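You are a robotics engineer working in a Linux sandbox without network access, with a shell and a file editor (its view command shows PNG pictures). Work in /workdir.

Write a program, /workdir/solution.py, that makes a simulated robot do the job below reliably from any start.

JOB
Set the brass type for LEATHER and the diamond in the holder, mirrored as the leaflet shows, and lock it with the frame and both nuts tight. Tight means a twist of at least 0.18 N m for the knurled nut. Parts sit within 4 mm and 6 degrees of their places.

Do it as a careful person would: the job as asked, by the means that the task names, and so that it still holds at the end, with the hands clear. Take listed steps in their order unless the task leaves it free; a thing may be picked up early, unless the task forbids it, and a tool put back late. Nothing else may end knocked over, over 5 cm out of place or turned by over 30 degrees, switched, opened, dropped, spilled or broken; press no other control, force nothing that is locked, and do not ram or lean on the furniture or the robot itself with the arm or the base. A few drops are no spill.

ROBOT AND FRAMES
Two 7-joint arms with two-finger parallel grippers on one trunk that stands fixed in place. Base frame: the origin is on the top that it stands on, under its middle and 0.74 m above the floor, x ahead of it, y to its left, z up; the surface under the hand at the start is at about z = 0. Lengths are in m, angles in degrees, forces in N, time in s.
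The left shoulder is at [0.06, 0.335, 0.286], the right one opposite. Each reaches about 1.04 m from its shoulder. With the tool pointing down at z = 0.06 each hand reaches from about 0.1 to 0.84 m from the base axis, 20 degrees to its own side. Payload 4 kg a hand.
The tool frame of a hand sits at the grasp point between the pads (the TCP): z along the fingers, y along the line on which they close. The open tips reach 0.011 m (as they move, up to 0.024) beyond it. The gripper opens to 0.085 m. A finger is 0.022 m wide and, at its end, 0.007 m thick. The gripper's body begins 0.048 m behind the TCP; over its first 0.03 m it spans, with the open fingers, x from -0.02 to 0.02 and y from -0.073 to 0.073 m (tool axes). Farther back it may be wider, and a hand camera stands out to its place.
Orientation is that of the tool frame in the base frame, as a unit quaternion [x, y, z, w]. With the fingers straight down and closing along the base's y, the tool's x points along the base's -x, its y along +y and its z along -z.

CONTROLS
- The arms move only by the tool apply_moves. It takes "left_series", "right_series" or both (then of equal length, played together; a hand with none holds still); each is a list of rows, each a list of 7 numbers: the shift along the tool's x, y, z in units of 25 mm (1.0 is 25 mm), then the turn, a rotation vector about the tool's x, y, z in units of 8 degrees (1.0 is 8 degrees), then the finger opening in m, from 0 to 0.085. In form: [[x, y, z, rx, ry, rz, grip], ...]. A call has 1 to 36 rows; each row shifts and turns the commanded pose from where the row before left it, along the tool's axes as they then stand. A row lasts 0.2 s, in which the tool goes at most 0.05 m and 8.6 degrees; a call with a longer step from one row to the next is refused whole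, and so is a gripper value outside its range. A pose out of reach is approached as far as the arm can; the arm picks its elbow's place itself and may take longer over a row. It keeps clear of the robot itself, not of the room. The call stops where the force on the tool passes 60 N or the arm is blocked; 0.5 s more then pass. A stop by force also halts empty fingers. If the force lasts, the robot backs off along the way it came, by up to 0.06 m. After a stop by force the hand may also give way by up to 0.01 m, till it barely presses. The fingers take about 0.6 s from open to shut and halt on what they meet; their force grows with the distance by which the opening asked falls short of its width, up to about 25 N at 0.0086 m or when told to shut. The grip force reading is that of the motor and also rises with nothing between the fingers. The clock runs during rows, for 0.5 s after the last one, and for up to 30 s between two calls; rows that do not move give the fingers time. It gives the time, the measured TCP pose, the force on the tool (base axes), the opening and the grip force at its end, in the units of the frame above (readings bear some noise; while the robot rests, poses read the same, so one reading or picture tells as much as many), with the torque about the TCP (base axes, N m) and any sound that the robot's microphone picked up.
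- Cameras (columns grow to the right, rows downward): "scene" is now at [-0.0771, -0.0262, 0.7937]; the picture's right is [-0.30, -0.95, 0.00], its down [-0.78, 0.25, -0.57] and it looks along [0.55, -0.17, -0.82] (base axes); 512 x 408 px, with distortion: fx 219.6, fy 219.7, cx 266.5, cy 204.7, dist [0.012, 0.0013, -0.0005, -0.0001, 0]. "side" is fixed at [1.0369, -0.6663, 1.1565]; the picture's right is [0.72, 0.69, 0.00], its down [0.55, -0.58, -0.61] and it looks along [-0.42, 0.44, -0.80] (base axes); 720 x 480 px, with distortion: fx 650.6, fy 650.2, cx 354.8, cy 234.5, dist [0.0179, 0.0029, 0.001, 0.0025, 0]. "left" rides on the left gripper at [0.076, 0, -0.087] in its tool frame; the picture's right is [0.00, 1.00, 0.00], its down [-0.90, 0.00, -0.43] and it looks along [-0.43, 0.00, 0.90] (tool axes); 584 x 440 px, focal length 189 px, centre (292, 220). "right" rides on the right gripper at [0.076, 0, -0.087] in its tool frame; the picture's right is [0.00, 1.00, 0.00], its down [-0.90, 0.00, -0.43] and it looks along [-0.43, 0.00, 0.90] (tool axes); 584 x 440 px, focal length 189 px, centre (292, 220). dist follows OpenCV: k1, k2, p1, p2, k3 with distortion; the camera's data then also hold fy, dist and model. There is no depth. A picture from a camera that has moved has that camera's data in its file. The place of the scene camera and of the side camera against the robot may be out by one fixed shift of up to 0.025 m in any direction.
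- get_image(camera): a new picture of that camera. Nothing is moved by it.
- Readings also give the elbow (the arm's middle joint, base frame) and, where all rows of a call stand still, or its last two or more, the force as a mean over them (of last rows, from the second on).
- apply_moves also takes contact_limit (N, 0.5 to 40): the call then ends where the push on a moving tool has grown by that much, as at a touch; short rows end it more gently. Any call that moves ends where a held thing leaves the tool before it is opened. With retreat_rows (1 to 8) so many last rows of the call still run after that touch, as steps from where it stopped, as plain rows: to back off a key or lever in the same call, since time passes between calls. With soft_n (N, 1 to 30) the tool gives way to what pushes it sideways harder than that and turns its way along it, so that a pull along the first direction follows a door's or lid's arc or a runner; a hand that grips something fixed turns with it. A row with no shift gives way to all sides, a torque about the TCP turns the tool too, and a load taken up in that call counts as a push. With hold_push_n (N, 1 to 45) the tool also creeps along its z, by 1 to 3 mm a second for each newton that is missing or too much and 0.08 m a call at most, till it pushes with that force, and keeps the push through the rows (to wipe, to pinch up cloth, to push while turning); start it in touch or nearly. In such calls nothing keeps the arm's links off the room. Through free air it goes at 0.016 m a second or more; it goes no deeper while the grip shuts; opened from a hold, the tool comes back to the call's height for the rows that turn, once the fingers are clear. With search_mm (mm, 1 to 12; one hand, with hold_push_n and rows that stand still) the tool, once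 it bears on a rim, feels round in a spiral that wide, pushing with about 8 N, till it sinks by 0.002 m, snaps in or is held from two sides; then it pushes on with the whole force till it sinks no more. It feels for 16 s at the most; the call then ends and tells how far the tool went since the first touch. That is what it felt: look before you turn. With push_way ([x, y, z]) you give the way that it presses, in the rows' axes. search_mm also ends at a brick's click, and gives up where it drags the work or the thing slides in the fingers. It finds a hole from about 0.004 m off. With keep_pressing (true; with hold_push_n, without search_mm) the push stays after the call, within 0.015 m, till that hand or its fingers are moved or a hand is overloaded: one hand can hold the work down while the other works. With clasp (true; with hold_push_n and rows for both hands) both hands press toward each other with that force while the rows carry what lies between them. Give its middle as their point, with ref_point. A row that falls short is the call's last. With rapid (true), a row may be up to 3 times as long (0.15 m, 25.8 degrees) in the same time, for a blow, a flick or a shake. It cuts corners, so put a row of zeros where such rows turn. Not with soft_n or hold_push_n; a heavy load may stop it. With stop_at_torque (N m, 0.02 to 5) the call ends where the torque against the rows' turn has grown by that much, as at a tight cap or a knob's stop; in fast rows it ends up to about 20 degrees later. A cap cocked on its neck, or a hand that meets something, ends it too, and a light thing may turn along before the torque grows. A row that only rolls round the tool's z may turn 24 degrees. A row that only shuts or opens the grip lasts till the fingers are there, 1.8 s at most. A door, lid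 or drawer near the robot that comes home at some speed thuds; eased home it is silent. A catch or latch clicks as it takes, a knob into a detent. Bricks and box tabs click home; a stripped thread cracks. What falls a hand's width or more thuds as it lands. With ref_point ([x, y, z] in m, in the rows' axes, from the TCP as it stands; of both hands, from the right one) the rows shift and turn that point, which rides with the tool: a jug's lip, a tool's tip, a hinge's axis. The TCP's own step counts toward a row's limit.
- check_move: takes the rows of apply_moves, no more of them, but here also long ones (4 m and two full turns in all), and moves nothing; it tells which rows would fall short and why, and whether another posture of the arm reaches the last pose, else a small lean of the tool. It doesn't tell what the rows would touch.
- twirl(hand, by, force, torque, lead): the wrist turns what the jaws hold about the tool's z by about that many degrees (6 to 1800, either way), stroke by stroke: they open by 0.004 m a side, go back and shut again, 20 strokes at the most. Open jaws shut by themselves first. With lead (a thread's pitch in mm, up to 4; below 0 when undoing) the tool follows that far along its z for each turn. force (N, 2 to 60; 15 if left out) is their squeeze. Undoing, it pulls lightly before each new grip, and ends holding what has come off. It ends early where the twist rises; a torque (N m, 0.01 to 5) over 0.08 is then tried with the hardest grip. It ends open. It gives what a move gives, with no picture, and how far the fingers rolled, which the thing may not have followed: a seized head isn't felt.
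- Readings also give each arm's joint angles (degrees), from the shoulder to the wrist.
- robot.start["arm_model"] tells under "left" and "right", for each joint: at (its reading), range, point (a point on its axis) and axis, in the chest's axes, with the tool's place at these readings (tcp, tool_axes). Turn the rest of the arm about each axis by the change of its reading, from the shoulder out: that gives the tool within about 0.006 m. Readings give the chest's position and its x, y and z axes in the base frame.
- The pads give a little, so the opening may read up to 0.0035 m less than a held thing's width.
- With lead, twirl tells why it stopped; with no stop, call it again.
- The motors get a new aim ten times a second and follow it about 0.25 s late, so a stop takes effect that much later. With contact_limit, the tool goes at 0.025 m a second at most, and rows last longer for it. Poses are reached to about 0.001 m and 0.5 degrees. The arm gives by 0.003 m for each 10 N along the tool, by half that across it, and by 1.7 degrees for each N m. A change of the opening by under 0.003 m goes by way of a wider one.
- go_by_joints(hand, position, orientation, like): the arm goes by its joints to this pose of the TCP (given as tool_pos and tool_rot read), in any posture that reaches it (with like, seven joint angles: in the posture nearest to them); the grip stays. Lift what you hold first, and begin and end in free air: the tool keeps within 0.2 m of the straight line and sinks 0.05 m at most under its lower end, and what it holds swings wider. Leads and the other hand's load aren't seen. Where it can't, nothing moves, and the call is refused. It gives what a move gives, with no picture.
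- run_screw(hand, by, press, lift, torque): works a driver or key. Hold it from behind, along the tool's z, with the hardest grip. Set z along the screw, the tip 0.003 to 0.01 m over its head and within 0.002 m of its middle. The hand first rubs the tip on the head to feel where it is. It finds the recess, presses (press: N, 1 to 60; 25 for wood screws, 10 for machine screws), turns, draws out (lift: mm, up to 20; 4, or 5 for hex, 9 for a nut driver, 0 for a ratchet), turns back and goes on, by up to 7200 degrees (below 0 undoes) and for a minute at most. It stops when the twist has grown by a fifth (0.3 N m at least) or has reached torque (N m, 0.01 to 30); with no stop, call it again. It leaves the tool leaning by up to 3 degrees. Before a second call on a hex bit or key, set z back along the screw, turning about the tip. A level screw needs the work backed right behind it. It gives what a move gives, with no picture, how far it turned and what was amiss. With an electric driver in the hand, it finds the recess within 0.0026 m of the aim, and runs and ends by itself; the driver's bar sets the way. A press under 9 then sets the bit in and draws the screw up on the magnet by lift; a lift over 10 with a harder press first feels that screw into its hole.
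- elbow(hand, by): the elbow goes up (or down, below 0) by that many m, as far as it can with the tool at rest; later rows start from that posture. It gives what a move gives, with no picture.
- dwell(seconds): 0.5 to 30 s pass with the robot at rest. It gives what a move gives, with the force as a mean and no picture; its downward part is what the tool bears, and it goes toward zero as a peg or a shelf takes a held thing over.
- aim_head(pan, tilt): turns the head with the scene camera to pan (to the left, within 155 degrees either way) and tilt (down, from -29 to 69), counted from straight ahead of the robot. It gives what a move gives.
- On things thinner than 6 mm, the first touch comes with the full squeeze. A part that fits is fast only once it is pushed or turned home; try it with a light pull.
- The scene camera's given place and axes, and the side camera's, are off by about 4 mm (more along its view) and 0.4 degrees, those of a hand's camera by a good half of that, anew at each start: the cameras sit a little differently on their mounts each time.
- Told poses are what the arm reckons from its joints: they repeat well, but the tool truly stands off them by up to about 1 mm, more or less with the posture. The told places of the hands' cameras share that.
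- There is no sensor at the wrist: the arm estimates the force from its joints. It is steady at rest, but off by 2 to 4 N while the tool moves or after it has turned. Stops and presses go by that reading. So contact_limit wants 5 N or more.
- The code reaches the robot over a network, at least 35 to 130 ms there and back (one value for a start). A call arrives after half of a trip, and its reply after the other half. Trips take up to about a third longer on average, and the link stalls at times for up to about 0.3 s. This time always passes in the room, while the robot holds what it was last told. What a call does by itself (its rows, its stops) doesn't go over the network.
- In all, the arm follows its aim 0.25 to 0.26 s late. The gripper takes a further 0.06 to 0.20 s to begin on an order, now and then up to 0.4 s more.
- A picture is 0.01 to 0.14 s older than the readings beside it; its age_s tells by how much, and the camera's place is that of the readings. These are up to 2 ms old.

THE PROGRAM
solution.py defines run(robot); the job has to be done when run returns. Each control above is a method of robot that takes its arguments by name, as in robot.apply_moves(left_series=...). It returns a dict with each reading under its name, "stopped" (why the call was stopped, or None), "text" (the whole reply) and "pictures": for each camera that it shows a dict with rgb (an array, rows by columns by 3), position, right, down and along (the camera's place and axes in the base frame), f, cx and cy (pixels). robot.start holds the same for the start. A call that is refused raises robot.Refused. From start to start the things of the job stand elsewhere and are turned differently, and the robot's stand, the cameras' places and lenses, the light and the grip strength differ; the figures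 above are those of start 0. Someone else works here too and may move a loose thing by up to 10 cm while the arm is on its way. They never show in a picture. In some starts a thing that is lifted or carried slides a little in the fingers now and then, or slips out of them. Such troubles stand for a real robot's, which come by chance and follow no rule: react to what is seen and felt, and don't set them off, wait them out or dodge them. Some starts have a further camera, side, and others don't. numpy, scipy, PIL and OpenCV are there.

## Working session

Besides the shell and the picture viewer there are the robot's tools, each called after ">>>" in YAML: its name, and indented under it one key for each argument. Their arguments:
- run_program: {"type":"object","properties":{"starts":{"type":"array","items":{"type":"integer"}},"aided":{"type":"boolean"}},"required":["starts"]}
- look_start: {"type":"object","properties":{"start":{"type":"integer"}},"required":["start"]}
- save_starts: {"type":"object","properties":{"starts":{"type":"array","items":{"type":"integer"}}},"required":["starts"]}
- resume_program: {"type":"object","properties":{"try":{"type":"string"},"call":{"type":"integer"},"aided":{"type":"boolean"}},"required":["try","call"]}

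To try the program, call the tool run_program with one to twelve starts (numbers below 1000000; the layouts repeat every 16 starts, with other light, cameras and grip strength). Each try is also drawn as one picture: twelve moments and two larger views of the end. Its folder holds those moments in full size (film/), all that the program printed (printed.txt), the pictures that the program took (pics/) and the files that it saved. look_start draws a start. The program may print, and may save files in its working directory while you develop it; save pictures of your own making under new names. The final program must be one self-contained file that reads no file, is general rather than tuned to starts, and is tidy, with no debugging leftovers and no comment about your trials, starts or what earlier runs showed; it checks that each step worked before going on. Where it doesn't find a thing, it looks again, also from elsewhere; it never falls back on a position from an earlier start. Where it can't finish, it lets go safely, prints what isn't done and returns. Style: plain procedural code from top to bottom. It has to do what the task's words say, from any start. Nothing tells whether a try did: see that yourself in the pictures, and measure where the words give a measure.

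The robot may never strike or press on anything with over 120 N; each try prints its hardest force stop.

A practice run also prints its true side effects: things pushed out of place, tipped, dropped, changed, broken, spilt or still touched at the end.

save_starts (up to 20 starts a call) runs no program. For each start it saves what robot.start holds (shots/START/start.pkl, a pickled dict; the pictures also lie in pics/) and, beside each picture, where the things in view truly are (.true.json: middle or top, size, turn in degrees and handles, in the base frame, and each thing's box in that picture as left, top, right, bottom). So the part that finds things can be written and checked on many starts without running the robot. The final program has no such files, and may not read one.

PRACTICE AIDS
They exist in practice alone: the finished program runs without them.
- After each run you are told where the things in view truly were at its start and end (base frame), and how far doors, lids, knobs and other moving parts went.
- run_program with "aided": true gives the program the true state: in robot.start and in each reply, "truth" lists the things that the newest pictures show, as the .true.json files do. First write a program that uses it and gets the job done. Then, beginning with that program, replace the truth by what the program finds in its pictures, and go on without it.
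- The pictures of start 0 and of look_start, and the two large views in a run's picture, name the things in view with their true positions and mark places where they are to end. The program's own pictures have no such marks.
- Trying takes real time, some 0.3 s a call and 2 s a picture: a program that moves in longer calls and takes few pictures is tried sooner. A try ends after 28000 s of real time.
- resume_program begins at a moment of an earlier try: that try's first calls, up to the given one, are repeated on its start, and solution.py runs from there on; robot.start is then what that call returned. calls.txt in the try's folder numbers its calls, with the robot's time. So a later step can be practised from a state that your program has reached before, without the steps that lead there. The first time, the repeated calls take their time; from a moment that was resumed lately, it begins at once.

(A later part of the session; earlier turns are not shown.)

```bash
cd /workdir; cat src/10_head.py src/20_model.py src/25_hand.py src/30_pictures.py
```

```text
"""Set a mirrored line of brass type in its holder and lock it with the frame and two nuts.

Lengths are in metres and angles in degrees. A pose is a pair (position, rotation matrix).
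"""
import itertools
from types import SimpleNamespace

import cv2
import numpy as np
from scipy.optimize import least_squares
from scipy.spatial.transform import Rotation

cv2.setNumThreads(1)

X, Y, Z = np.eye(3)
HANDS = ("left", "right")
OTHER = {"left": "right", "right": "left"}
ON_THE_LEVEL, ANY_WAY = (0, 1, 5), (0, 1, 2, 3, 4, 5)


# ---------------------------------------------------------------- geometry

def turn(axis, degrees):
    """Rotation matrices about one axis, for one angle or for an array of angles."""
    angle = np.radians(np.asarray(degrees, float))[..., None, None]
    cross = np.cross(np.eye(3), axis)
    return np.eye(3) + np.sin(angle) * cross + (1 - np.cos(angle)) * (cross @ cross)


def unit(vector):
    return vector / (np.linalg.norm(vector, axis=-1, keepdims=True) + 1e-12)


def place(pose, points):
    """Points given in the frame of a pose, in the frame that the pose is given in."""
    return np.asarray(points, float) @ pose[1].T + pose[0]


def local(pose, points):
    return (np.asarray(points, float) - pose[0]) @ pose[1]


def compose(outer, inner):
    return place(outer, inner[0]), outer[1] @ inner[1]


def inverse(pose):
    return -pose[0] @ pose[1], pose[1].T


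def shifted(pose, shift):
    return pose[0] + shift, pose[1]


def changed(pose, freedoms, values):
    """A pose shifted (mm) and turned (degrees) in those of its own six freedoms that are named."""
    change = np.zeros(6)
    change[list(freedoms)] = values
    return compose(pose, (change[:3] / 1000, Rotation.from_rotvec(change[3:], degrees=True).as_matrix()))


def flat_pose(x, y, z, yaw):
    return np.array([x, y, z], float), turn(Z, yaw)


def angle_between(first, second):
    return np.degrees(Rotation.from_matrix(first.T @ second).magnitude())


def corners(xs, ys, zs):
    return np.array(list(itertools.product(xs, ys, zs)), float)


def tool_down(yaw, lean=0):
    """The tool pointing down, its camera toward yaw; a lean above 0 lifts the camera's side."""
    return turn(Z, yaw) @ turn(Y, -lean) @ turn(X, 180)


def yaw_of(axes):
    return np.degrees(np.arctan2(axes[1, 0], axes[0, 0]))


# ---------------------------------------------------------------- the things of the job

# The frame of a loose part is at its middle; a type's letter faces +z and stands toward +y.
LINE = "LEATHERD"
TYPE_WIDTHS = {"L": 0.015, "E": 0.016, "A": 0.020, "T": 0.017, "H": 0.019, "R": 0.021, "D": 0.013,
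               "F": 0.014, "N": 0.022}
FOOT_DEPTH, BODY_DEPTH, TYPE_HEIGHT = 0.025, 0.019, 0.024
SLOT_END, STUDS = 0.0703, (-0.1055, 0.1055)
# The mirrored letters, and the diamond D, as lines through points of a square from -1 to 1.
STROKES = {"L": [[(1, 1), (1, -1), (-1, -1)]],
           "E": [[(-1, 1), (1, 1), (1, -1), (-1, -1)], [(1, 0), (-0.5, 0)]],
           "A": [[(-1, -1), (0, 1), (1, -1)], [(-0.55, -0.36), (0.55, -0.36)]],
           "T": [[(-1, 1), (1, 1)], [(0, 1), (0, -1)]],
           "H": [[(-1, -1), (-1, 1)], [(1, -1), (1, 1)], [(-1, 0), (1, 0)]],
           "R": [[(1, -1), (1, 1), (-0.5, 1), (-0.92, 0.75), (-0.92, 0.2), (-0.5, -0.05), (1, -0.05)],
                 [(-0.1, -0.1), (-0.95, -1)]],
           "D": [[(0, 0.8), (0.95, 0), (0, -0.8), (-0.95, 0), (0, 0.8)]],
           "F": [[(-1, 1), (1, 1), (1, -1)], [(1, 0), (-0.5, 0)]],
           "N": [[(1, -1), (1, 1), (-1, -1), (-1, 1)]]}
# Paints say: belongs to the part, belongs to its dark face, belongs to the letter.
BRASS, PLATE, LETTER, HOLE = (255, 0, 0), (255, 255, 0), (255, 255, 255), (0, 0, 0)


def type_shapes(letter):
    """A type as convex shapes in drawing order: (corners, paint, side along z from which it shows)."""
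    half = TYPE_WIDTHS[letter] / 2
    shapes = [(corners((-half, half), (-FOOT_DEPTH / 2, FOOT_DEPTH / 2), (-0.012, -0.0052)), BRASS, 0),
              (corners((-half, half), (-BODY_DEPTH / 2, BODY_DEPTH / 2), (-0.012, 0.0108)), BRASS, 0),
              (corners((0.0008 - half, half - 0.0008), (-0.0087, 0.0087), [0.011]), PLATE, 1)]
    for stroke in STROKES[letter]:
        for start, end in itertools.pairwise(np.array(stroke) * [half - 0.003, 0.0065]):
            way = turn(Z, np.degrees(np.arctan2(*(end - start)[::-1])))
            bar = corners((-0.0011, np.linalg.norm(end - start) + 0.0011), (-0.0013, 0.0013), (0.011, 0.012))
            shapes.append((place((np.append(start, 0), way), bar), LETTER, 1))
    return shapes


def disc(radius, *heights):
    return np.vstack([turn(Z, np.arange(0, 360, 20)) @ (radius, 0, height) for height in heights])


SHAPES = {letter: type_shapes(letter) for letter in TYPE_WIDTHS}
SHAPES["nut"] = [(disc(0.013, -0.0005, 0.0115), BRASS, 0), (disc(0.0085, -0.0115, 0.0), BRASS, 0),
                 (disc(0.0031, 0.0115), HOLE, 1), (disc(0.0031, -0.0115), HOLE, -1)]
OUTLINES = {kind: np.vstack([shapes[0][0], shapes[1][0]]) for kind, shapes in SHAPES.items()}
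OUTLINES["frame"] = corners((-0.122, 0.122), (-0.022, 0.022), (-0.0025, 0.0025))
# The ways in which parts come to rest: upright, on a side, on the front or back, upside down.
TYPE_RESTS = [np.eye(3), turn(Y, 90), turn(Y, -90), turn(X, 100), turn(X, -100), turn(X, 180)]
NUT_RESTS = [np.eye(3), turn(X, 180), turn(X, 90), turn(X, 68)]


def seats():
    """Each part in the order of setting, with its pose in the holder's frame: the line runs toward -x."""
    widths = np.array([TYPE_WIDTHS[letter] for letter in LINE])
    middles = SLOT_END - np.cumsum(widths + 0.0003) + widths / 2
    middles[-1] += 0.0006
    return ([(letter, flat_pose(x, 0, 0.036, 0)) for letter, x in zip(LINE, middles)]
            + [("frame", flat_pose(0, 0, 0.0335, 0))] + [("nut", flat_pose(x, 0, 0.0475, 0)) for x in STUDS])


def rim(half_length, half_width, height, wall, side=1):
    """Points on the upper edge of a block (side 1) or of a recess (side -1): place, way the wall faces, its height."""
    along = np.linspace(-half_length + 0.004, half_length - 0.004, int(half_length / 0.004))
    across = np.linspace(-half_width + 0.003, half_width - 0.003, 7)
    return np.array([(x, sign * half_width, height, 0, sign * side, 0, wall) for sign in (1, -1) for x in along]
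                    + [(sign * half_length, y, height, sign * side, 0, 0, wall) for sign in (1, -1) for y in across])


HOLDER_EDGES = np.vstack([rim(0.125, 0.024, 0.031, 0.007), rim(SLOT_END, 0.0134, 0.031, 0.007, -1),
                          rim(0.135, 0.040, 0.010, 0.010)[:-14]])
FRAME_EDGES = np.vstack([rim(0.122, 0.022, 0.0025, 0.005), rim(0.0708, 0.0107, 0.0025, 0.005, -1)])

# Patterns by which the larger things are found: layers of (material, height, rectangles).
HOLDER_PATTERN = [
    ("pale", 0.031, [(-0.122, 0.122, -0.021, 0.021)]),
    ("brown", 0.010, [(-0.13, 0.13, 0.028, 0.039), (-0.13, 0.13, -0.039, -0.028)]),
    ("table", 0.0, [(-0.14, 0.14, 0.046, 0.07), (-0.14, 0.14, -0.07, -0.046)]),
    ("table", 0.0, [(0.141, 0.16, 0.018, 0.04), (0.141, 0.16, -0.04, -0.018),
                    (-0.16, -0.141, 0.018, 0.04), (-0.16, -0.141, -0.04, -0.018)])]
LEAFLET_PATTERN = [
    ("table", 0.0, [(-0.21, 0.21, -0.03, -0.004)]),
    ("pale", 0.010, [(-0.205, 0.205, 0.001, 0.010)]),
    ("dark", 0.040, [(0.085, 0.18, 0.015, 0.026), (-0.047, 0.047, 0.017, 0.028)]),
    ("pale", 0.075, [(-0.18, 0.19, 0.035, 0.042)])]
FRAME_PATTERN = [
    ("slate", 0.026, [(-0.12, -0.08, -0.02, 0.02), (0.08, 0.12, -0.02, 0.02)]),
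    ("slate", 0.026, [(-0.08, 0.08, 0.012, 0.021), (-0.08, 0.08, -0.021, -0.012)])]


# ---------------------------------------------------------------- the hand

CAMERA_MOUNT = np.array([0.0758, 0.0, -0.0871]), turn(Y, -25.48) @ turn(Z, 90)
WIDE_OPEN = 0.085


def tip_reach(opening):
    """How far the fingertips stand beyond the TCP; they swing forward as they shut."""
    return 0.024 - 0.94 * (0.057 - np.sqrt(0.057 ** 2 - (opening / 2 - 0.005) ** 2))


def hand_hulls(opening):
    """Convex point clouds, in the tool frame, that cover the fingers and their links."""
    tip, inner = tip_reach(opening), opening / 2
    pad = corners((-0.011, 0.011), (inner, inner + 0.007), [tip])
    root = corners((-0.012, 0.012), (inner, inner + 0.015), [tip - 0.037])
    knee = corners((-0.019, 0.019), (inner - 0.002, inner + 0.030), [tip - 0.047])
    body = corners((-0.02, 0.02), (0.0, 0.058 + 0.18 * opening), (-0.05, -0.075))
    half = [np.vstack([pad, root]), np.vstack([root, knee]), np.vstack([knee, body])]
    return half + [cloud * [1, -1, 1] for cloud in half]


def hand_balls(opening):
    """Balls (x, y, z, radius), in the tool frame, that stand for the hand among obstacles."""
    tip, inner = tip_reach(opening), opening / 2
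    finger = [(x, inner + y * (0.007 + 0.2 * back), tip - back, 0)
              for x in (-0.011, 0, 0.011) for y in (0, 1) for back in (0, 0.009, 0.018, 0.028)]
    finger += [(x, inner + 0.014, tip - 0.047, 0.015) for x in (-0.007, 0.007)]
    finger += [(0, 0.040 + 0.18 * opening, -0.06, 0.022), (0, 0.018, -0.068, 0.024)]
    body = [(0, 0, -0.11, 0.048), (-0.04, 0, -0.1, 0.032), (0.05, 0, -0.1, 0.025), (0.084, 0, -0.1, 0.024),
            (0.055, 0, -0.15, 0.04)]
    return np.vstack([finger, np.array(finger) * [1, -1, 1, 1], body])


# ---------------------------------------------------------------- pictures

def project(view, points):
    """Pixel places (column, row) of points; those behind the camera land far outside."""
    seen = local(view["pose"], points)
    depth = np.maximum(seen[..., 2], 1e-3)
    x, y = seen[..., 0] / depth, seen[..., 1] / depth
    bend = 1 + view["bend"] * np.minimum(x * x + y * y, 9)
    pixels = np.stack([x, y], -1) * (view["f"] * bend)[..., None] + view["centre"]
    return np.where(seen[..., 2:] > 1e-3, np.clip(pixels, -9000, 9000), -9000)


def on_plane(view, pixel, height):
    """The point at a given height that a hand camera's pixel looks at."""
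    ray = view["pose"][1] @ np.append((np.asarray(pixel) - view["centre"]) / view["f"], 1)
    return view["pose"][0] + ray * (height - view["pose"][0][2]) / min(ray[2], -1e-3)


def sample(image, pixels, outside=0):
    pixels = pixels.astype(np.float32)
    return cv2.remap(image, pixels[..., 0], pixels[..., 1], cv2.INTER_LINEAR, borderValue=outside)


def hull_mask(view, clouds, grow):
    """The pixels that some of the convex point clouds cover, widened by grow pixels."""
    mask = np.zeros(view["rgb"].shape[:2], np.uint8)
    for cloud in clouds:
        pixels = project(view, cloud)
        if pixels.min() > -9000:
            cv2.fillConvexPoly(mask, cv2.convexHull(np.round(pixels).astype(np.int32)), 1)
    return cv2.dilate(mask, np.ones((2 * grow + 1, 2 * grow + 1), np.uint8)) > 0


def log_colours(rgb):
    """Redness, blueness and brightness, as logarithms."""
    level = np.log(np.asarray(rgb, np.float32) + 8)
    return np.stack([level[..., 0] - level[..., 1], level[..., 2] - level[..., 1], level[..., 1]], -1)


def make_view(picture, camera_error=np.zeros(6)):
    """A picture with its camera's pose, corrected for the error of its mount."""
    axes = Rotation.from_matrix(np.array([picture["right"], picture["down"], picture["along"]]).T)
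    told = np.array(picture["position"], float), axes.as_matrix()
    return {"rgb": picture["rgb"].astype(np.float32), "told": told, "pose": changed(told, ANY_WAY, camera_error),
            "f": picture["f"], "centre": np.array([picture["cx"], picture["cy"]]) - 0.5,
            "bend": picture.get("dist", [0])[0], "free": np.ones(picture["rgb"].shape[:2], bool)}


def table_colour(view, known=None):
    """The log colour of the pale green table top in a view, near a known one if that is given."""
    colours = log_colours(view["rgb"][::3, ::3][view["free"][::3, ::3]])
    green = -(colours[:, 0] + colours[:, 1]) / 2
    if known is None:
        likely = (green > 0.065) & (green < 0.2) & (np.abs(colours[:, 0]) < 0.13) & (colours[:, 2] > 4.5)
    else:
        likely = (np.abs(colours - known) < [0.04, 0.05, 0.7]).all(1)
    if likely.sum() < 500:
        return known if known is not None else log_colours([172, 170, 138])
    return np.median(colours[likely], 0)


def ramp(value, zero, one):
    return np.clip((value - zero) / (one - zero), 0, 1).astype(np.float32)


def materials(view):
    """For each material, how much each pixel looks like it (0 to 1)."""
    if "materials" in view:
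        return view["materials"]
    red, blue, bright = np.moveaxis(log_colours(cv2.GaussianBlur(view["rgb"], (0, 0), 0.7)) - view["table"], -1, 0)
    plain = ramp(np.abs(red), 0.10, 0.05) * ramp(bright, -0.9, -0.6)
    view["materials"] = {
        "table": plain * ramp(np.abs(blue), 0.08, 0.04),
        "pale": plain * ramp(blue, 0.04, 0.08),
        "dark": ramp(bright, -0.3, -0.75),
        "brown": ramp(bright, -0.3, -0.7) * ramp(red, 0.04, 0.12) * ramp(blue, -0.1, 0.0),
        "slate": ramp(bright, -0.15, -0.5) * ramp(blue - red, 0.0, 0.12),
        "wood": ramp(red, 0.08, 0.15) * ramp(blue, -0.03, -0.1) * ramp(blue, -0.5, -0.38),
        "brass": ramp(1 - np.exp(blue) - 0.8 * np.clip(red, 0, 0.21), 0.06, 0.32) * ramp(red, -0.12, -0.02),
        "black": ramp(bright, -1.0, -1.3)}
    return view["materials"]


def top_view(views, material, height, cells):
    """The mean look of a material over a level grid, and how many views show each cell."""
    total, count = 0, 0
    for view in views:
        pixels = project(view, cells + height * Z)
        shown = sample(view["free"].astype(np.float32), pixels)
        total, count = total + shown * sample(materials(view)[material], pixels), count + shown
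    return total / np.maximum(count, 1e-3), count


def level_grid(centre, half, step):
    ticks = np.arange(-round(half / step), round(half / step) + 1) * step
    return np.stack(np.meshgrid(centre[0] + ticks, centre[1] + ticks, [0.0]), -1)[:, :, 0]


def match_pattern(views, pattern, centre, half, step, yaws):
    """The best (score, x, y, yaw) for a pattern of level patches of materials near a centre.

    Each layer of the pattern is (material, height, rectangles); a rectangle is (x0, x1, y0, y1).
    """
    reach = max(np.abs(rectangles).max() for _, _, rectangles in pattern) * 1.15
    cells, window = level_grid(centre, half + reach, step), level_grid((0, 0), reach, step)
    rim = len(window) // 2
    layers = []
    for material, height, rectangles in pattern:
        look, count = top_view(views, material, height, cells)
        layers.append((np.where(count > 0.5, look, 0.3).astype(np.float32), rectangles))
    best = (-1.0, 0.0, 0.0, 0.0)
    for yaw in yaws:
        x, y, _ = np.moveaxis(window @ turn(Z, yaw), -1, 0)
        score = 1
        for look, rectangles in layers:
            kernel = sum(ramp(np.minimum(np.minimum(x - x0, x1 - x), np.minimum(y - y0, y1 - y)), -step / 2, step / 2)
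                         for x0, x1, y0, y1 in rectangles)
            score = score * (cv2.matchTemplate(look, kernel / kernel.sum(), cv2.TM_CCORR) + 0.05)
        row, column = np.unravel_index(score.argmax(), score.shape)
        best = max(best, (float(score.max()) ** (1 / len(layers)), *cells[row + rim, column + rim, :2], yaw))
    return best
```

```bash
cd /workdir; cat src/40_arms.py src/45_moves.py src/50_edges.py
```

```text
# ---------------------------------------------------------------- the arms and what is in their way

SHOULDERS = {"left": np.array([0.06, 0.335, 0.2856]), "right": np.array([0.06, -0.335, 0.2856])}
JOINT_SIGNS = {"left": np.array([-1, 1, 1, 1, 1, 1, 1]), "right": np.array([1, 1, -1, 1, -1, 1, -1])}
JOINT_LOW = np.array([-160, -110, -140, 14, -140, -110, -165])
JOINT_HIGH = np.array([160, 110, 140, 139, 140, 110, 165])
JOINT_LEVERS = np.array([0.9, 0.9, 0.6, 0.6, 0.3, 0.35, 0.12])
UPPER_ARM, FOREARM, WRIST_TO_TCP = 0.4208, 0.3143, 0.3095
SWIVELS = np.arange(-70, 71, 10)
ARM_GAP, TRAVEL_GAP, TRAVEL_FLOOR = 0.02, 0.015, 0.035


def arm_pose(hand, joints):
    """The elbow, the wrist and the tool's pose for joint angles, or for an array of them."""
    angles = np.moveaxis(joints * JOINT_SIGNS[hand], -1, 0)
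    axes = turn(Z, angles[0]) @ turn(Y, angles[1])
    elbow = SHOULDERS[hand] + UPPER_ARM * axes[..., 2]
    axes = axes @ turn(Z, angles[2]) @ turn(Y, angles[3])
    wrist = elbow + FOREARM * axes[..., 2]
    axes = axes @ turn(Z, angles[4]) @ turn(Y, angles[5]) @ turn(Z, angles[6] + 180)
    return elbow, wrist, (wrist + WRIST_TO_TCP * axes[..., 2], axes)


def bearing(direction, sign):
    """The turns about z and then y that point the z axis along each direction."""
    return (np.degrees(np.arctan2(sign * direction[:, 1], sign * direction[:, 0])),
            sign * np.degrees(np.arccos(np.clip(direction[:, 2], -1, 1))))


def postures(hand, pose):
    """The joint angles for a tool pose, a row for each branch and swivel of the elbow, and which are usable."""
    span = pose[0] - WRIST_TO_TCP * pose[1][:, 2] - SHOULDERS[hand]
    length, along = np.linalg.norm(span), unit(span)
    up = unit(Z - along * along[2])
    foot = (UPPER_ARM ** 2 - FOREARM ** 2 + length ** 2) / (2 * length)
    upper = foot * along + np.sqrt(max(UPPER_ARM ** 2 - foot ** 2, 0)) * (turn(along, SWIVELS) @ up)
    branches = []
    for shoulder_sign, wrist_sign in itertools.product((1, -1), repeat=2):
        first, second = bearing(unit(upper), shoulder_sign)
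        axes = turn(Z, first) @ turn(Y, second)
        third, fourth = bearing(np.einsum("nji,nj->ni", axes, unit(span - upper)), 1)
        rest = np.swapaxes(axes @ turn(Z, third) @ turn(Y, fourth), 1, 2) @ pose[1]
        fifth, sixth = bearing(rest[:, :, 2], wrist_sign)
        seventh = np.degrees(np.arctan2(-wrist_sign * rest[:, 2, 1], wrist_sign * rest[:, 2, 0]))
        branches.append(np.stack([first, second, third, fourth, fifth, sixth, seventh], 1))
    joints = np.vstack(branches) * JOINT_SIGNS[hand]
    return joints, ((joints > JOINT_LOW) & (joints < JOINT_HIGH)).all(1)


def block(pose, low, high):
    """An obstacle: a box between two corners in the frame of a pose."""
    return place(pose, (np.array(low) + high) / 2), pose[1], (np.array(high) - low) / 2, 0.0


def rod(start, end, radius):
    """An obstacle: all that lies within a radius of a line."""
    start, end = np.array(start, float), np.array(end, float)
    axes = Rotation.align_vectors([end - start], [Z])[0].as_matrix()
    return (start + end) / 2, axes, Z * np.linalg.norm(end - start) / 2, radius


def gaps(points, radii, obstacles):
    """For each group of balls (the last axis but one), the least distance to the obstacles."""
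    centres, axes, halves, roundings = (np.array(column, np.float32) for column in zip(*obstacles))
    inside = points.astype(np.float32) @ np.hstack(axes) - np.einsum("ni,nij->nj", centres, axes).ravel()
    x, y, z = np.moveaxis((np.abs(inside) - halves.ravel()).reshape(*points.shape[:-1], -1, 3), -1, 0)
    outside = np.sqrt(np.maximum(x, 0) ** 2 + np.maximum(y, 0) ** 2 + np.maximum(z, 0) ** 2)
    distance = outside + np.minimum(np.maximum(np.maximum(x, y), z), 0) - roundings
    return (distance.min(-1) - radii).min(-1)


def robot_obstacles(hand, other_joints):
    """The mast, the feet of both arms and the whole of the other arm."""
    other = OTHER[hand]
    elbow, wrist, tool = arm_pose(other, other_joints)
    return [rod((0, 0, -0.05), (0, 0, 0.02), 0.05), rod((0, 0, 0.09), (-0.2, 0, 0.8), 0.025),
            block(flat_pose(0, 0, 0, 0), (-0.125, -0.04, 0.068), (0.07, 0.04, 0.102)),
            rod((-0.2, 0, 0.8), (-0.08, 0, 0.8), 0.09),
            rod(SHOULDERS[hand] * [1, 1, 0], SHOULDERS[hand], 0.052),
            rod(SHOULDERS[other] * [1, 1, 0], SHOULDERS[other], 0.065),
            rod(SHOULDERS[other], elbow, 0.07), rod(elbow, wrist, 0.065),
            rod(wrist, place(tool, (0, 0, -0.1)), 0.06), block(tool, (-0.065, -0.08, -0.18), (0.105, 0.08, 0.025))]


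def obstacles_for(job, hand, ignore=None, other_joints=None):
    """All that is in the way of an arm, the table first; the other arm counts as parked unless it is given."""
    parts = [block(part.pose, OUTLINES[part.kind].min(0), OUTLINES[part.kind].max(0))
             for part in job.parts if part is not ignore and not part.held]
    return job.room + parts + robot_obstacles(hand, job.parking[OTHER[hand]] if other_joints is None else other_joints)


def arm_gaps(hand, joints, obstacles):
    elbow, wrist, tool = arm_pose(hand, joints)
    links = [(SHOULDERS[hand], elbow, (0.45, 0.6, 0.75, 0.9, 1)), (elbow, wrist, (0.2, 0.4, 0.6, 0.8, 1)),
             (wrist, tool[0], (0.18, 0.36, 0.5))]
    points = np.stack([start + (end - start) * share for start, end, shares in links for share in shares], -2)
    return gaps(points, np.array([0.058] * 4 + [0.066] + [0.055] * 5 + [0.045] * 3), obstacles)


def hand_gaps(tool, balls, obstacles):
    return gaps(balls[:, :3] @ np.swapaxes(tool[1], -1, -2) + tool[0][..., None, :], balls[:, 3], obstacles)


def best_posture(job, hand, poses, obstacles):
    """The (cost, joint angles) at the first pose from which the arm passes through the others, or None."""
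    first, usable = postures(hand, poses[0])
    cost = np.tile(np.abs(SWIVELS), 4) / 40 + np.abs(first - joints_of(job, hand)).max(1) / 100
    previous = first
    for pose in poses:
        joints, fits = postures(hand, pose)
        usable &= fits & (np.abs(joints - previous).max(1) < 45)
        if not usable.any():
            return None
        gap = arm_gaps(hand, joints[usable], obstacles)
        cost[usable] += 2 * ramp(gap, 0.07, ARM_GAP) / len(poses)
        cost += 3 * ramp(np.minimum(joints - JOINT_LOW, JOINT_HIGH - joints).min(1), 20, 0) / len(poses)
        cost += 2 * ramp(np.abs(joints[:, 5]), 25, 0) / len(poses)
        usable[usable] = gap > ARM_GAP
        previous = joints
    best = np.where(usable, cost, np.inf).argmin()
    return (cost[best], first[best]) if usable[best] else None


def find_route(job, hand, goal):
    """Postures, the goal last, between which the joints can turn evenly with nothing in the way, or None."""
    start, obstacles = joints_of(job, hand), obstacles_for(job, hand, None, joints_of(job, OTHER[hand]))
    balls = np.vstack([hand_balls(job.reading[hand + "_width"]), job.load[hand]])
    floor = block(flat_pose(0, 0, 0, 0), (-3, -3, -1), (3, 3, TRAVEL_FLOOR))

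    def room(joints):
        return np.minimum(hand_gaps(arm_pose(hand, joints)[2], balls, obstacles + [floor]),
                          arm_gaps(hand, joints, obstacles))

    def free(first, second):
        way = np.linspace(first, second, int(np.radians(np.abs(second - first)) @ JOINT_LEVERS / 0.025) + 3)
        return room(way[1::5]).min() > least and room(way).min() > least

    def length(route):
        return np.abs(np.diff([start] + route, axis=0)).max(1).sum()

    least = min(TRAVEL_GAP, room(np.array([start, goal])).min() - 0.003)
    if free(start, goal):
        return [goal]
    vias = []
    for end, rise in itertools.product((start, goal), (0.06, 0.15, 0.3)):
        joints, usable = postures(hand, shifted(arm_pose(hand, end)[2], rise * Z))
        vias += sorted(joints[usable], key=lambda via: np.abs(via - end).sum())[:1]
    draw = np.random.default_rng(0)
    scatter = draw.normal(0, 1, (150, 7)) * draw.uniform(8, 45, (150, 1))
    vias = np.clip(vias + list(start + draw.uniform(0, 1, (150, 1)) * (goal - start) + scatter), JOINT_LOW, JOINT_HIGH)
    vias = sorted(vias[room(vias) > 0.03], key=lambda via: length([via, goal]))
    leaving, arriving = [], []
    for via in vias:
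        leaves, arrives = free(start, via), free(via, goal)
        if leaves and arrives:
            return [via, goal]
        leaving += [via] * int(leaves)
        arriving += [via] * int(arrives)
    routes = sorted(([first, second, goal] for first in leaving for second in arriving), key=length)
    return next((route for route in routes[:300] if free(route[0], route[1])), None)


# ---------------------------------------------------------------- moving

NO_LOAD = np.zeros((0, 4))


def joints_of(job, hand):
    return np.array(job.reading[hand + "_joint angles"], float)


def tool_pose(job, hand):
    return (np.array(job.reading[hand + "_tool_pos"], float),
            Rotation.from_quat(job.reading[hand + "_tool_rot"]).as_matrix())


def take_reading(job, hand, reply, aim):
    """Keep a reply and the pose that later rows start from; True if the call ran to its end."""
    job.reading = reply
    job.aim[hand] = tool_pose(job, hand) if reply["stopped"] or aim is None else aim
    return not reply["stopped"]


def glide(job, hand, pose, step=0.02, **options):
    """Move the tool along a straight line; True if nothing stopped it."""
    start = job.aim[hand]
    spin = Rotation.from_matrix(start[1].T @ pose[1]).as_rotvec(degrees=True)
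    count = min(int(max(np.linalg.norm(pose[0] - start[0]) / step, np.linalg.norm(spin) / 6)) + 1, 36)
    axes = start[1] @ Rotation.from_rotvec(np.outer(np.arange(count) / count, spin), degrees=True).as_matrix()
    rows = [[*shift, *(spin / count / 8), job.grip[hand]] for shift in (pose[0] - start[0]) @ axes / count / 0.025]
    return take_reading(job, hand, job.robot.apply_moves(**{hand + "_series": np.array(rows).tolist()}, **options), pose)


def set_grip(job, hand, opening):
    """Open or shut the fingers and give the opening that they come to."""
    job.grip[hand] = float(np.clip(opening, 0, WIDE_OPEN))
    glide(job, hand, job.aim[hand])
    return job.reading[hand + "_width"]


def legs(hand, start, goal):
    """A turn of the joints, cut into legs on which the tool keeps close to a straight line."""
    way = arm_pose(hand, np.linspace(start, goal, 15))[2][0]
    line = np.linspace(way[0], way[-1], 15)
    if np.linalg.norm(way - line, axis=1).max() < 0.12 and way[:, 2].min() > line[:, 2].min() - 0.025:
        return [goal]
    return legs(hand, start, (start + goal) / 2) + legs(hand, (start + goal) / 2, goal)


def travel(job, hand, goal):
    """Take the arm through free air to a posture; True if it got there."""
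    for via in find_route(job, hand, goal) or []:
        for joints in legs(hand, joints_of(job, hand), via):
            pose = arm_pose(hand, joints)[2]
            try:
                reply = job.robot.go_by_joints(hand=hand, position=pose[0].tolist(), like=joints.tolist(),
                                               orientation=Rotation.from_matrix(pose[1]).as_quat().tolist())
            except job.robot.Refused:
                return False
            if not take_reading(job, hand, reply, pose):
                return False
        if via is goal:
            return True
    return False


def parking_posture(hand, room):
    """The arm raised over its own foot, out of the other arm's way."""
    choices = np.array([[swing, 10, 0, 45, 0, 40, 0] for swing in range(-30, 31, 10)], float)
    return choices[(np.minimum(arm_gaps(hand, choices, room), 0.045) - 1e-4 * np.abs(choices[:, 0])).argmax()]


def park(job, hand):
    return np.abs(joints_of(job, hand) - job.parking[hand]).max() < 10 or travel(job, hand, job.parking[hand])


def go(job, hand, joints):
    """Park the other arm and take this one to a posture; True if both got there."""
    return park(job, OTHER[hand]) and travel(job, hand, joints)


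def go_to_best(job, hand, choices):
    """Take the hand to the cheapest of some (cost, pose) in free air that it can reach; True if it did."""
    obstacles, balls, found = obstacles_for(job, hand), hand_balls(job.grip[hand]), []
    for cost, pose in choices:
        if hand_gaps(pose, balls, obstacles) > TRAVEL_GAP and place(pose, balls[:, :3])[:, 2].min() > TRAVEL_FLOOR + 0.012:
            posture = best_posture(job, hand, [pose], obstacles)
            found += [(cost + posture[0], posture[1])] if posture else []
    return any(go(job, hand, joints) for _, joints in sorted(found, key=lambda pair: pair[0])[:3])


# ---------------------------------------------------------------- fitting the holder and the frame by their edges

def edge_pixels(view, pose, edges):
    """Where a model's edge points fall, the direction across each edge, and which of them are plain to see."""
    points, facing, drop = place(pose, edges[:, :3]), edges[:, 3:6] @ pose[1].T, edges[:, 6:]
    pixels = project(view, points)
    along = unit(project(view, points + 1e-4 * np.cross(pose[1][:, 2], facing)) - pixels)
    across = along[:, ::-1] * [1, -1]
    wall = np.abs(((project(view, points - drop * pose[1][:, 2]) - pixels) * across).sum(1))
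    wall_shows = ((view["pose"][0] - points) * facing).sum(1) > 0
    clear = sample(view["free"].astype(np.float32), pixels[None] + np.multiply.outer([-4, 0, 4], across)).min(0) > 0.99
    return pixels, across, clear & (~wall_shows | (wall > 3))


def search_edges(view, pose, edges, reach):
    """The level pose, within reach mm of a guess, at which the model's edges meet the most contrast."""
    grey = cv2.GaussianBlur(np.log(view["rgb"].mean(2) + 30), (0, 0), 1.0)
    slope = np.dstack(np.gradient(grey)[::-1]) * view["free"][..., None]
    ticks = np.arange(-reach, reach + 0.1, 0.7) / 1000
    shifts = corners(ticks, ticks, [0]) @ pose[1].T
    best = (-1, pose)
    for yaw in np.arange(-reach, reach + 0.1, 1.2) / 3:
        turned = changed(pose, [5], yaw)
        across = edge_pixels(view, turned, edges)[1]
        contrast = sample(slope, project(view, place(turned, edges[:, :3]) + shifts[:, None]), (0, 0))
        score = np.sqrt(np.minimum(np.abs((contrast * across).sum(2)), 0.12)).sum(1)
        best = max(best, (score.max(), shifted(turned, shifts[score.argmax()])), key=lambda pair: pair[0])
    return best[1]


def measure_edges(view, pose, edges, reach):
    """The model's edge points that show within reach pixels: (points, where they show, direction across)."""
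    pixels, across, clear = edge_pixels(view, pose, edges)
    steps = np.arange(-reach - 0.75, reach + 0.76, 0.25)
    line = pixels[:, None] + steps[:, None] * across[:, None]
    smooth = cv2.GaussianBlur(view["rgb"], (0, 0), 0.6)
    profile = sum(sample(smooth, line + side * across[:, None, ::-1] * [1, -1]) for side in (-1.5, -0.5, 0.5, 1.5)) / 4
    contrast = np.linalg.norm(profile[:, 4:] - profile[:, :-4], axis=2)
    peak = contrast.argmax(1)
    weights = np.maximum(contrast - 0.6 * contrast.max(1, keepdims=True), 0)
    weights *= np.abs(np.arange(contrast.shape[1]) - peak[:, None]) <= 4
    offset = weights @ steps[2:-2] / (weights.sum(1) + 1e-9)
    found = clear & (contrast.max(1) > 8) & (peak > 0) & (peak < contrast.shape[1] - 1)
    return edges[found, :3], (pixels + offset[:, None] * across)[found], across[found], clear.sum()


def edge_errors(view, pose, measured):
    return ((project(view, place(pose, measured[0])) - measured[1]) * measured[2]).sum(1)


def fit_edges(views, pose, edges, freedoms, reaches=(3, 2, 1.5)):
    """The pose that lays a model's edges on those in the views, and the share of them that agree."""
    for reach in reaches:
        measured = [measure_edges(view, pose, edges, reach) for view in views]

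        def errors(values):
            moved = changed(pose, freedoms, values)
            return np.concatenate([edge_errors(view, moved, each) for view, each in zip(views, measured)] + [0.03 * values])

        fit = least_squares(errors, np.zeros(len(freedoms)), loss="cauchy", f_scale=reach / 5)
        pose = changed(pose, freedoms, fit.x)
    return pose, (np.abs(fit.fun[:-len(freedoms)]) < 0.6).sum() / max(sum(each[3] for each in measured), 30)


def fit_camera(views, holder):
    """The holder's pose and the error of the hand camera's mount, from several views of the holder."""
    guesses = [search_edges(view, holder, HOLDER_EDGES, 8) for view in views]
    guesses = [fit_edges([view], guess, HOLDER_EDGES, (0, 1, 2, 5))[0] for view, guess in zip(views, guesses)]
    for reach in (2, 2, 1.5):
        measured = [measure_edges(view, guess, HOLDER_EDGES, reach) for view, guess in zip(views, guesses)]

        def errors(values):
            moved = changed(holder, ON_THE_LEVEL, values[:3])
            cameras = [dict(view, pose=changed(view["told"], ANY_WAY, values[3:])) for view in views]
            return np.concatenate([edge_errors(camera, moved, each) for camera, each in zip(cameras, measured)]
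                                  + [values[3:] * np.repeat([0.1, 1.0], 3)])

        fit = least_squares(errors, np.zeros(9), loss="soft_l1", f_scale=0.3)
        for view in views:
            view["pose"] = changed(view["told"], ANY_WAY, fit.x[3:])
        guesses = [changed(holder, ON_THE_LEVEL, fit.x[:3])] * len(views)
    return guesses[0], fit.x[3:], (np.abs(fit.fun) < 0.7).sum() / max(sum(each[3] for each in measured), 100)
```

```bash
cd /workdir; cat src/55_brass.py src/60_room.py src/70_grasps.py
```

```text
# ---------------------------------------------------------------- fitting brass parts by their looks

COMPASS = turn(Z, np.arange(0, 360, 22.5))[:, :2, 0]


def cut_out(view, point, radius=0.027):
    """The square of a view around a point, or None where the view shows too little of it."""
    centre = project(view, point)
    size = np.abs(project(view, point + radius * np.vstack([np.eye(3), -np.eye(3)])) - centre).max()
    low = np.maximum(centre - size, 0).astype(int)
    high = np.minimum(centre + size + 1, view["rgb"].shape[1::-1]).astype(int)
    if size > 120 or (high - low).min() < size * 1.3:
        return None
    window = np.s_[low[1]:high[1], low[0]:high[0]]
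    patch = {name: view[name] for name in ("pose", "f", "bend")}
    patch.update({name: materials(view)[name][window] for name in ("brass", "black")})
    grey = cv2.GaussianBlur(view["rgb"][window][..., :2].mean(2), (0, 0), 0.5)
    return dict(patch, centre=view["centre"] - low, grey=grey, free=view["free"][window].astype(np.float32))


def render(patch, kind, pose):
    """How much of each pixel a part covers, how much its dark face, and how much its letter."""
    rows, columns = patch["grey"].shape
    canvas = np.zeros((3 * rows, 3 * columns, 3), np.uint8)
    height = local(pose, patch["pose"][0])[2]
    shapes = [(points, paint) for points, paint, side in SHAPES[kind] if side == 0 or side * height > 0.012]
    pixels = project(patch, place(pose, np.vstack([points for points, _ in shapes])))
    pixels, done = np.round((3 * pixels + 1) * 16).astype(np.int32), 0
    for points, paint in shapes:
        cv2.fillConvexPoly(canvas, cv2.convexHull(pixels[done:done + len(points)]), paint, shift=4)
        done += len(points)
    drawn = cv2.resize(canvas, (columns, rows), interpolation=cv2.INTER_AREA).astype(np.float32) / 255
    return cv2.split(cv2.GaussianBlur(drawn, (5, 5), 0.85))


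def misfit(patch, kind, pose, outline):
    """Pixel by pixel, how the patch differs from a part's outline (weighted) and face; and the part's area."""
    cover, face, letter = render(patch, kind, pose)
    errors = outline * (patch["brass"] - cover) * (1 - face) ** 2
    inner = face ** 3 * patch["free"]
    if inner.sum() > 5:
        share = letter / np.maximum(face, 0.01)
        dark, light = ((patch["grey"] * inner * part).sum() / ((inner * part).sum() + 1e-3)
                       for part in ((1 - share) ** 4, share ** 4))
        errors = errors + inner * (np.clip((patch["grey"] - dark) / max(light - dark, 0.7 * dark + 10), -0.2, 1.2) - share)
    return (errors * patch["free"]).ravel(), ((cover if outline else face) * patch["free"]).sum()


def fit_looks(patches, kind, pose, axes, rounds=4, outline=1.0):
    """Improve a part's pose along and about some axes, rows of (shift, turn); gives it with the misfit left."""
    def moved(values):
        shift, spin = np.split(values @ axes, 2)
        return pose[0] + shift / 1000, Rotation.from_rotvec(3 * spin, degrees=True).as_matrix() @ pose[1]

    def errors(values):
        return np.concatenate([misfit(patch, kind, moved(values), outline)[0] for patch in patches])

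    values, now = np.zeros(len(axes)), errors(np.zeros(len(axes)))
    for _ in range(rounds):
        slope = np.array([errors(values + step) - errors(values - step) for step in 0.35 * np.eye(len(axes))]) / 0.7
        step = np.clip(-np.linalg.solve(slope @ slope.T + 0.02 * np.eye(len(axes)), slope @ now), -1.5, 1.5)
        trials = [(errors(values + size * step), size) for size in (0.6, 1.2, 2.4)]
        better, size = min(trials, key=lambda trial: trial[0] @ trial[0])
        if better @ better >= now @ now:
            break
        values, now = values + size * step, better
    return moved(values)


def badness(patches, kind, pose, outline=1.0):
    """The squared misfit of a part as a share of its area: near 0 where it explains the patches."""
    pairs = [misfit(patch, kind, pose, outline) for patch in patches]
    return np.mean([(errors @ errors + 3) / (area + 3) for errors, area in pairs])


def blob_of(patch, point):
    """The pixels of the brass thing nearest to a point, with its dark face; None if there is none."""
    brass = (patch["brass"] * patch["free"] > 0.5).astype(np.uint8)
    near = cv2.dilate(brass, cv2.getStructuringElement(cv2.MORPH_ELLIPSE, (9, 9)))
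    solid = brass | (near & (patch["black"] * patch["free"] > 0.5))
    count, labels, stats, centres = cv2.connectedComponentsWithStats(cv2.dilate(solid, np.ones((3, 3), np.uint8)))
    large = [label for label in range(1, count) if brass[labels == label].sum() > brass.size / 60]
    if not large:
        return None
    label = min(large, key=lambda label: np.linalg.norm(centres[label] - project(patch, point)))
    return np.argwhere((labels == label) & (solid > 0))[:, ::-1]


def resting_guesses(patch, blob, kinds, floors):
    """Resting poses (misfit, kind, pose, floor) whose outlines are most like that of a blob."""
    extent = (blob @ COMPASS.T).max(0) + 0.4
    guesses = []
    for kind, floor in itertools.product(kinds, floors):
        for rest in NUT_RESTS if kind == "nut" else TYPE_RESTS:
            axes = turn(Z, [0] if kind == "nut" and abs(rest[2, 2]) > 0.9 else np.arange(0, 360, 12)) @ rest
            outlines = OUTLINES[kind] @ np.swapaxes(axes, 1, 2)
            middle = on_plane(patch, blob.mean(0), floor - outlines[0, :, 2].min())
            slope = COMPASS @ (project(patch, middle + 0.001 * np.array([X, Y])) - project(patch, middle)).T * 1000
            errors = extent - (project(patch, middle + outlines) @ COMPASS.T).max(1)
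            shifts = errors @ np.linalg.pinv(slope).T
            left = np.std(errors - shifts @ slope.T, axis=1) + 0.5 * np.abs(errors.mean(1))
            guesses += [(left[i], kind, (middle + np.append(shifts[i], 0), axes[i]), floor) for i in np.argsort(left)[:8]]
    return sorted(guesses, key=lambda guess: guess[0])


SLIDING = np.eye(6)[[0, 1, 5]]


def recognise(views, point, kinds, floors):
    """The likeliest readings (badness, kind, pose, floor) of the brass thing near a point, the best first."""
    patch = cut_out(views[0], point)
    blob = blob_of(patch, point) if patch else None
    if blob is None:
        return []
    middle = on_plane(patch, blob.mean(0), point[2])
    patches = [patch for patch in (cut_out(view, middle) for view in views) if patch]
    if not patches:
        return []
    guesses = resting_guesses(patch, blob, kinds, floors)[:250]
    guesses = sorted(guesses, key=lambda guess: badness(patches[:1], *guess[1:3]))
    readings = []
    for _, kind, pose, floor in guesses:
        if not any(kind == other[1] and floor == other[3] and angle_between(pose[1], other[2][1]) < 20 for other in readings):
            pose = fit_looks(patches, kind, pose, SLIDING, rounds=3)
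            readings.append((badness(patches, kind, pose), kind, pose, floor))
        if len(readings) == 8:
            break
    return sorted(readings, key=lambda reading: reading[0])


# ---------------------------------------------------------------- the room

def room_obstacles(holder, leaflet):
    """The table, the wall behind the leaflet, the leaflet on its stand and the holder."""
    shoulder = max(local(holder, point)[1] for point in SHOULDERS.values())
    wall = max(local(holder, place(leaflet, (0, 0.19, 0)))[1], shoulder + 0.085)
    return [block(holder, (-3, -3, -1), (3, 3, 0)), block(holder, (-3, wall, 0), (3, 3, 3)),
            block((leaflet[0], leaflet[1] @ turn(X, -27)), (-0.215, -0.004, -0.01), (0.215, 0.03, 0.302)),
            block(leaflet, (-0.215, 0.13, 0), (0.215, 0.2, 0.265)),
            block(holder, (-0.158, -0.013, 0), (0.158, 0.013, 0.008)),
            block(holder, (-0.135, -0.04, 0), (0.135, 0.04, 0.01)),
            block(holder, (-0.125, -0.024, 0), (0.125, 0.024, 0.031))] + [
        rod(place(holder, (x, 0, 0.03)), place(holder, (x, 0, 0.047)), 0.003) for x in STUDS]


def find_holder_and_leaflet(views):
    """The poses of the holder, its y toward the leaflet, and of the leaflet's lower edge; None if they do not show."""
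    score, x, y, yaw = match_pattern(views, HOLDER_PATTERN, (0.45, 0), 0.5, 0.006, range(0, 180, 6))
    if score < 0.6:
        return None
    _, x, y, yaw = match_pattern(views, HOLDER_PATTERN, (x, y), 0.02, 0.002, yaw + np.arange(-6, 7))
    yaws = [yaw + side + skew for side in (0, 180) for skew in range(-20, 21, 4)]
    score, *leaflet = match_pattern(views, LEAFLET_PATTERN, (x, y), 0.45, 0.006, yaws)
    if score < 0.6:
        return None
    leaflet = flat_pose(*leaflet[:2], 0, leaflet[2])
    return flat_pose(x, y, 0, yaw + 180 * (local(flat_pose(x, y, 0, yaw), leaflet[0])[1] < 0)), leaflet


# ---------------------------------------------------------------- choosing how to take a part and where to put it

HOVER, PAD_HALF, FINGER_PLAY = 0.055, 0.011, 0.018
GRIP_MIDDLES = {"nut": 0.0055 * Z, "frame": 0 * Z}


def is_upright(part):
    return (abs(part.pose[1][2, 2]) if part.kind == "frame" else part.pose[1][2, 2]) > 0.95


def make_grasp(part, axes, ends, turned=None):
    """The grasp of a part by a tool with given axes: the pads go as deep as its floors and neighbours let them.

    Ends are further (direction, distance) pairs in the part's frame; turned is how it will stand when put down.
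    """
    inner, outline = part.pose[1].T @ axes, OUTLINES[part.kind]
    width = np.ptp(outline @ inner[:, 1])
    ends = list(ends)
    if part.kind in TYPE_WIDTHS and abs(inner[1, 1]) > 0.9:
        width = BODY_DEPTH
        ends.append((-Z, 0.0035))
    for stance in [part.pose[1]] + ([] if turned is None else [turned]):
        spare = 0.002 if part.kind != "frame" else -0.003 if part.pose[0][2] > part.floor + 0.01 else 0.0007
        ends.append((-stance[2], (outline @ -stance[2]).max() - spare))
    tips = GRIP_MIDDLES.get(part.kind, 0.003 * Z) + 0.009 * inner[:, 2]
    for direction, distance in ends:
        tips = tips - direction * max(tips @ direction + PAD_HALF * abs(inner[:, 0] @ direction) - distance, 0)
    tool = tips - tip_reach(width) * inner[:, 2], inner
    return SimpleNamespace(hold=inverse(tool), width=width, opening=np.ptp(outline @ inner[:, 1]) + FINGER_PLAY, turned=turned)


def closing_yaws(part):
    """The tool's yaws at which the pads lie against a part's faces."""
    axes = part.pose[1]
    if abs(axes[2, 2]) < 0.7:
        return np.degrees(np.arctan2(axes[1, 2], axes[0, 2])) + np.array([0, 180])
    return yaw_of(axes) + np.arange(0, 360, {"nut": 15, "frame": 180}.get(part.kind, 90))


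def setting_grasps(part):
    """Grasps, each with its cost, with which an upright part can go straight to its seat."""
    if not is_upright(part):
        return []
    if part.kind == "nut":
        return [(0, make_grasp(part, tool_down(yaw), [(-Z, 0)])) for yaw in closing_yaws(part)]
    if part.kind == "frame":
        return [(abs(lean) / 40 + (side / 5) ** 2, make_grasp(part, turn(Z, yaw) @ turn(X, side) @ tool_down(0, lean), []))
                for yaw in closing_yaws(part) for lean in (0, -15, 15, 25, 35, 42, 50) for side in (0, 4, -4, 8, -8)]
    ends = [(-Z, 0.001), (X, TYPE_WIDTHS[part.kind] / 2 - 0.001)]
    return [(0, make_grasp(part, tool_down(yaw), ends)) for yaw in closing_yaws(part)[::2]]


def turning_grasps(part):
    """Grasps with which a part that is not upright is turned toward upright, about the line between the pads."""
    grasps = []
    for yaw, (lean, later) in itertools.product(closing_yaws(part), [(60, -30), (-30, 60), (66, -24), (-24, 66),
                                                                     (52, -26), (-26, 52)]):
        step = 90 * np.sign(later - lean)
        stance = turn(Z, yaw) @ turn(Y, -step) @ turn(Z, -yaw) @ part.pose[1]
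        if stance[2, 2] > part.pose[1][2, 2] + 0.5:
            turned = tool_down(yaw, later) @ tool_down(yaw, lean).T @ part.pose[1]
            grasps.append((abs(step + lean - later) / 10, make_grasp(part, tool_down(yaw, lean), [], turned)))
    return grasps


def moving_grasps(part):
    """Grasps with which a part is only moved to a handier place."""
    return [(abs(lean) / 30 + abs(side) / 5, make_grasp(part, turn(Z, yaw) @ turn(X, side) @ tool_down(0, lean), []))
            for yaw in closing_yaws(part) for lean in (0, 15, -15, -25, 30, 40, 50, 60) for side in (0, 10, -10)]


def tool_for(pose, hold):
    return compose(pose, inverse(hold))


def reach_for(job, hand, tool, opening, obstacles, rise=HOVER):
    """The (cost, joint angles) from which the open hand goes straight down to a pose, or None."""
    way = tool[0] + np.outer([0, 0.2, 0.5, 1], rise * Z), tool[1]
    gap = hand_gaps(way, hand_balls(opening), obstacles[1:]).min()
    if gap < 0.001 or place(tool, hand_balls(opening)[:, :3])[:, 2].min() < 0 or hand_gaps(tool, hand_balls(opening)[-5:], obstacles) < 0.004:
        return None
    found = best_posture(job, hand, [shifted(tool, rise * Z), tool], obstacles)
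    return found and (found[0] + 1.5 * ramp(gap, 0.008, 0.001), found[1])


def takeable(job, part, grasps):
    """Those of the grasps that some hand can make: (cost, hand, grasp, joint angles above it), the best first."""
    found = []
    for hand in HANDS:
        obstacles = obstacles_for(job, hand, part)
        for cost, grasp in grasps:
            reach = reach_for(job, hand, tool_for(part.pose, grasp.hold), grasp.opening, obstacles)
            if reach:
                found.append((cost + reach[0] + 3 * (hand != job.main), hand, grasp, reach[1]))
    return sorted(found, key=lambda choice: choice[0])
```

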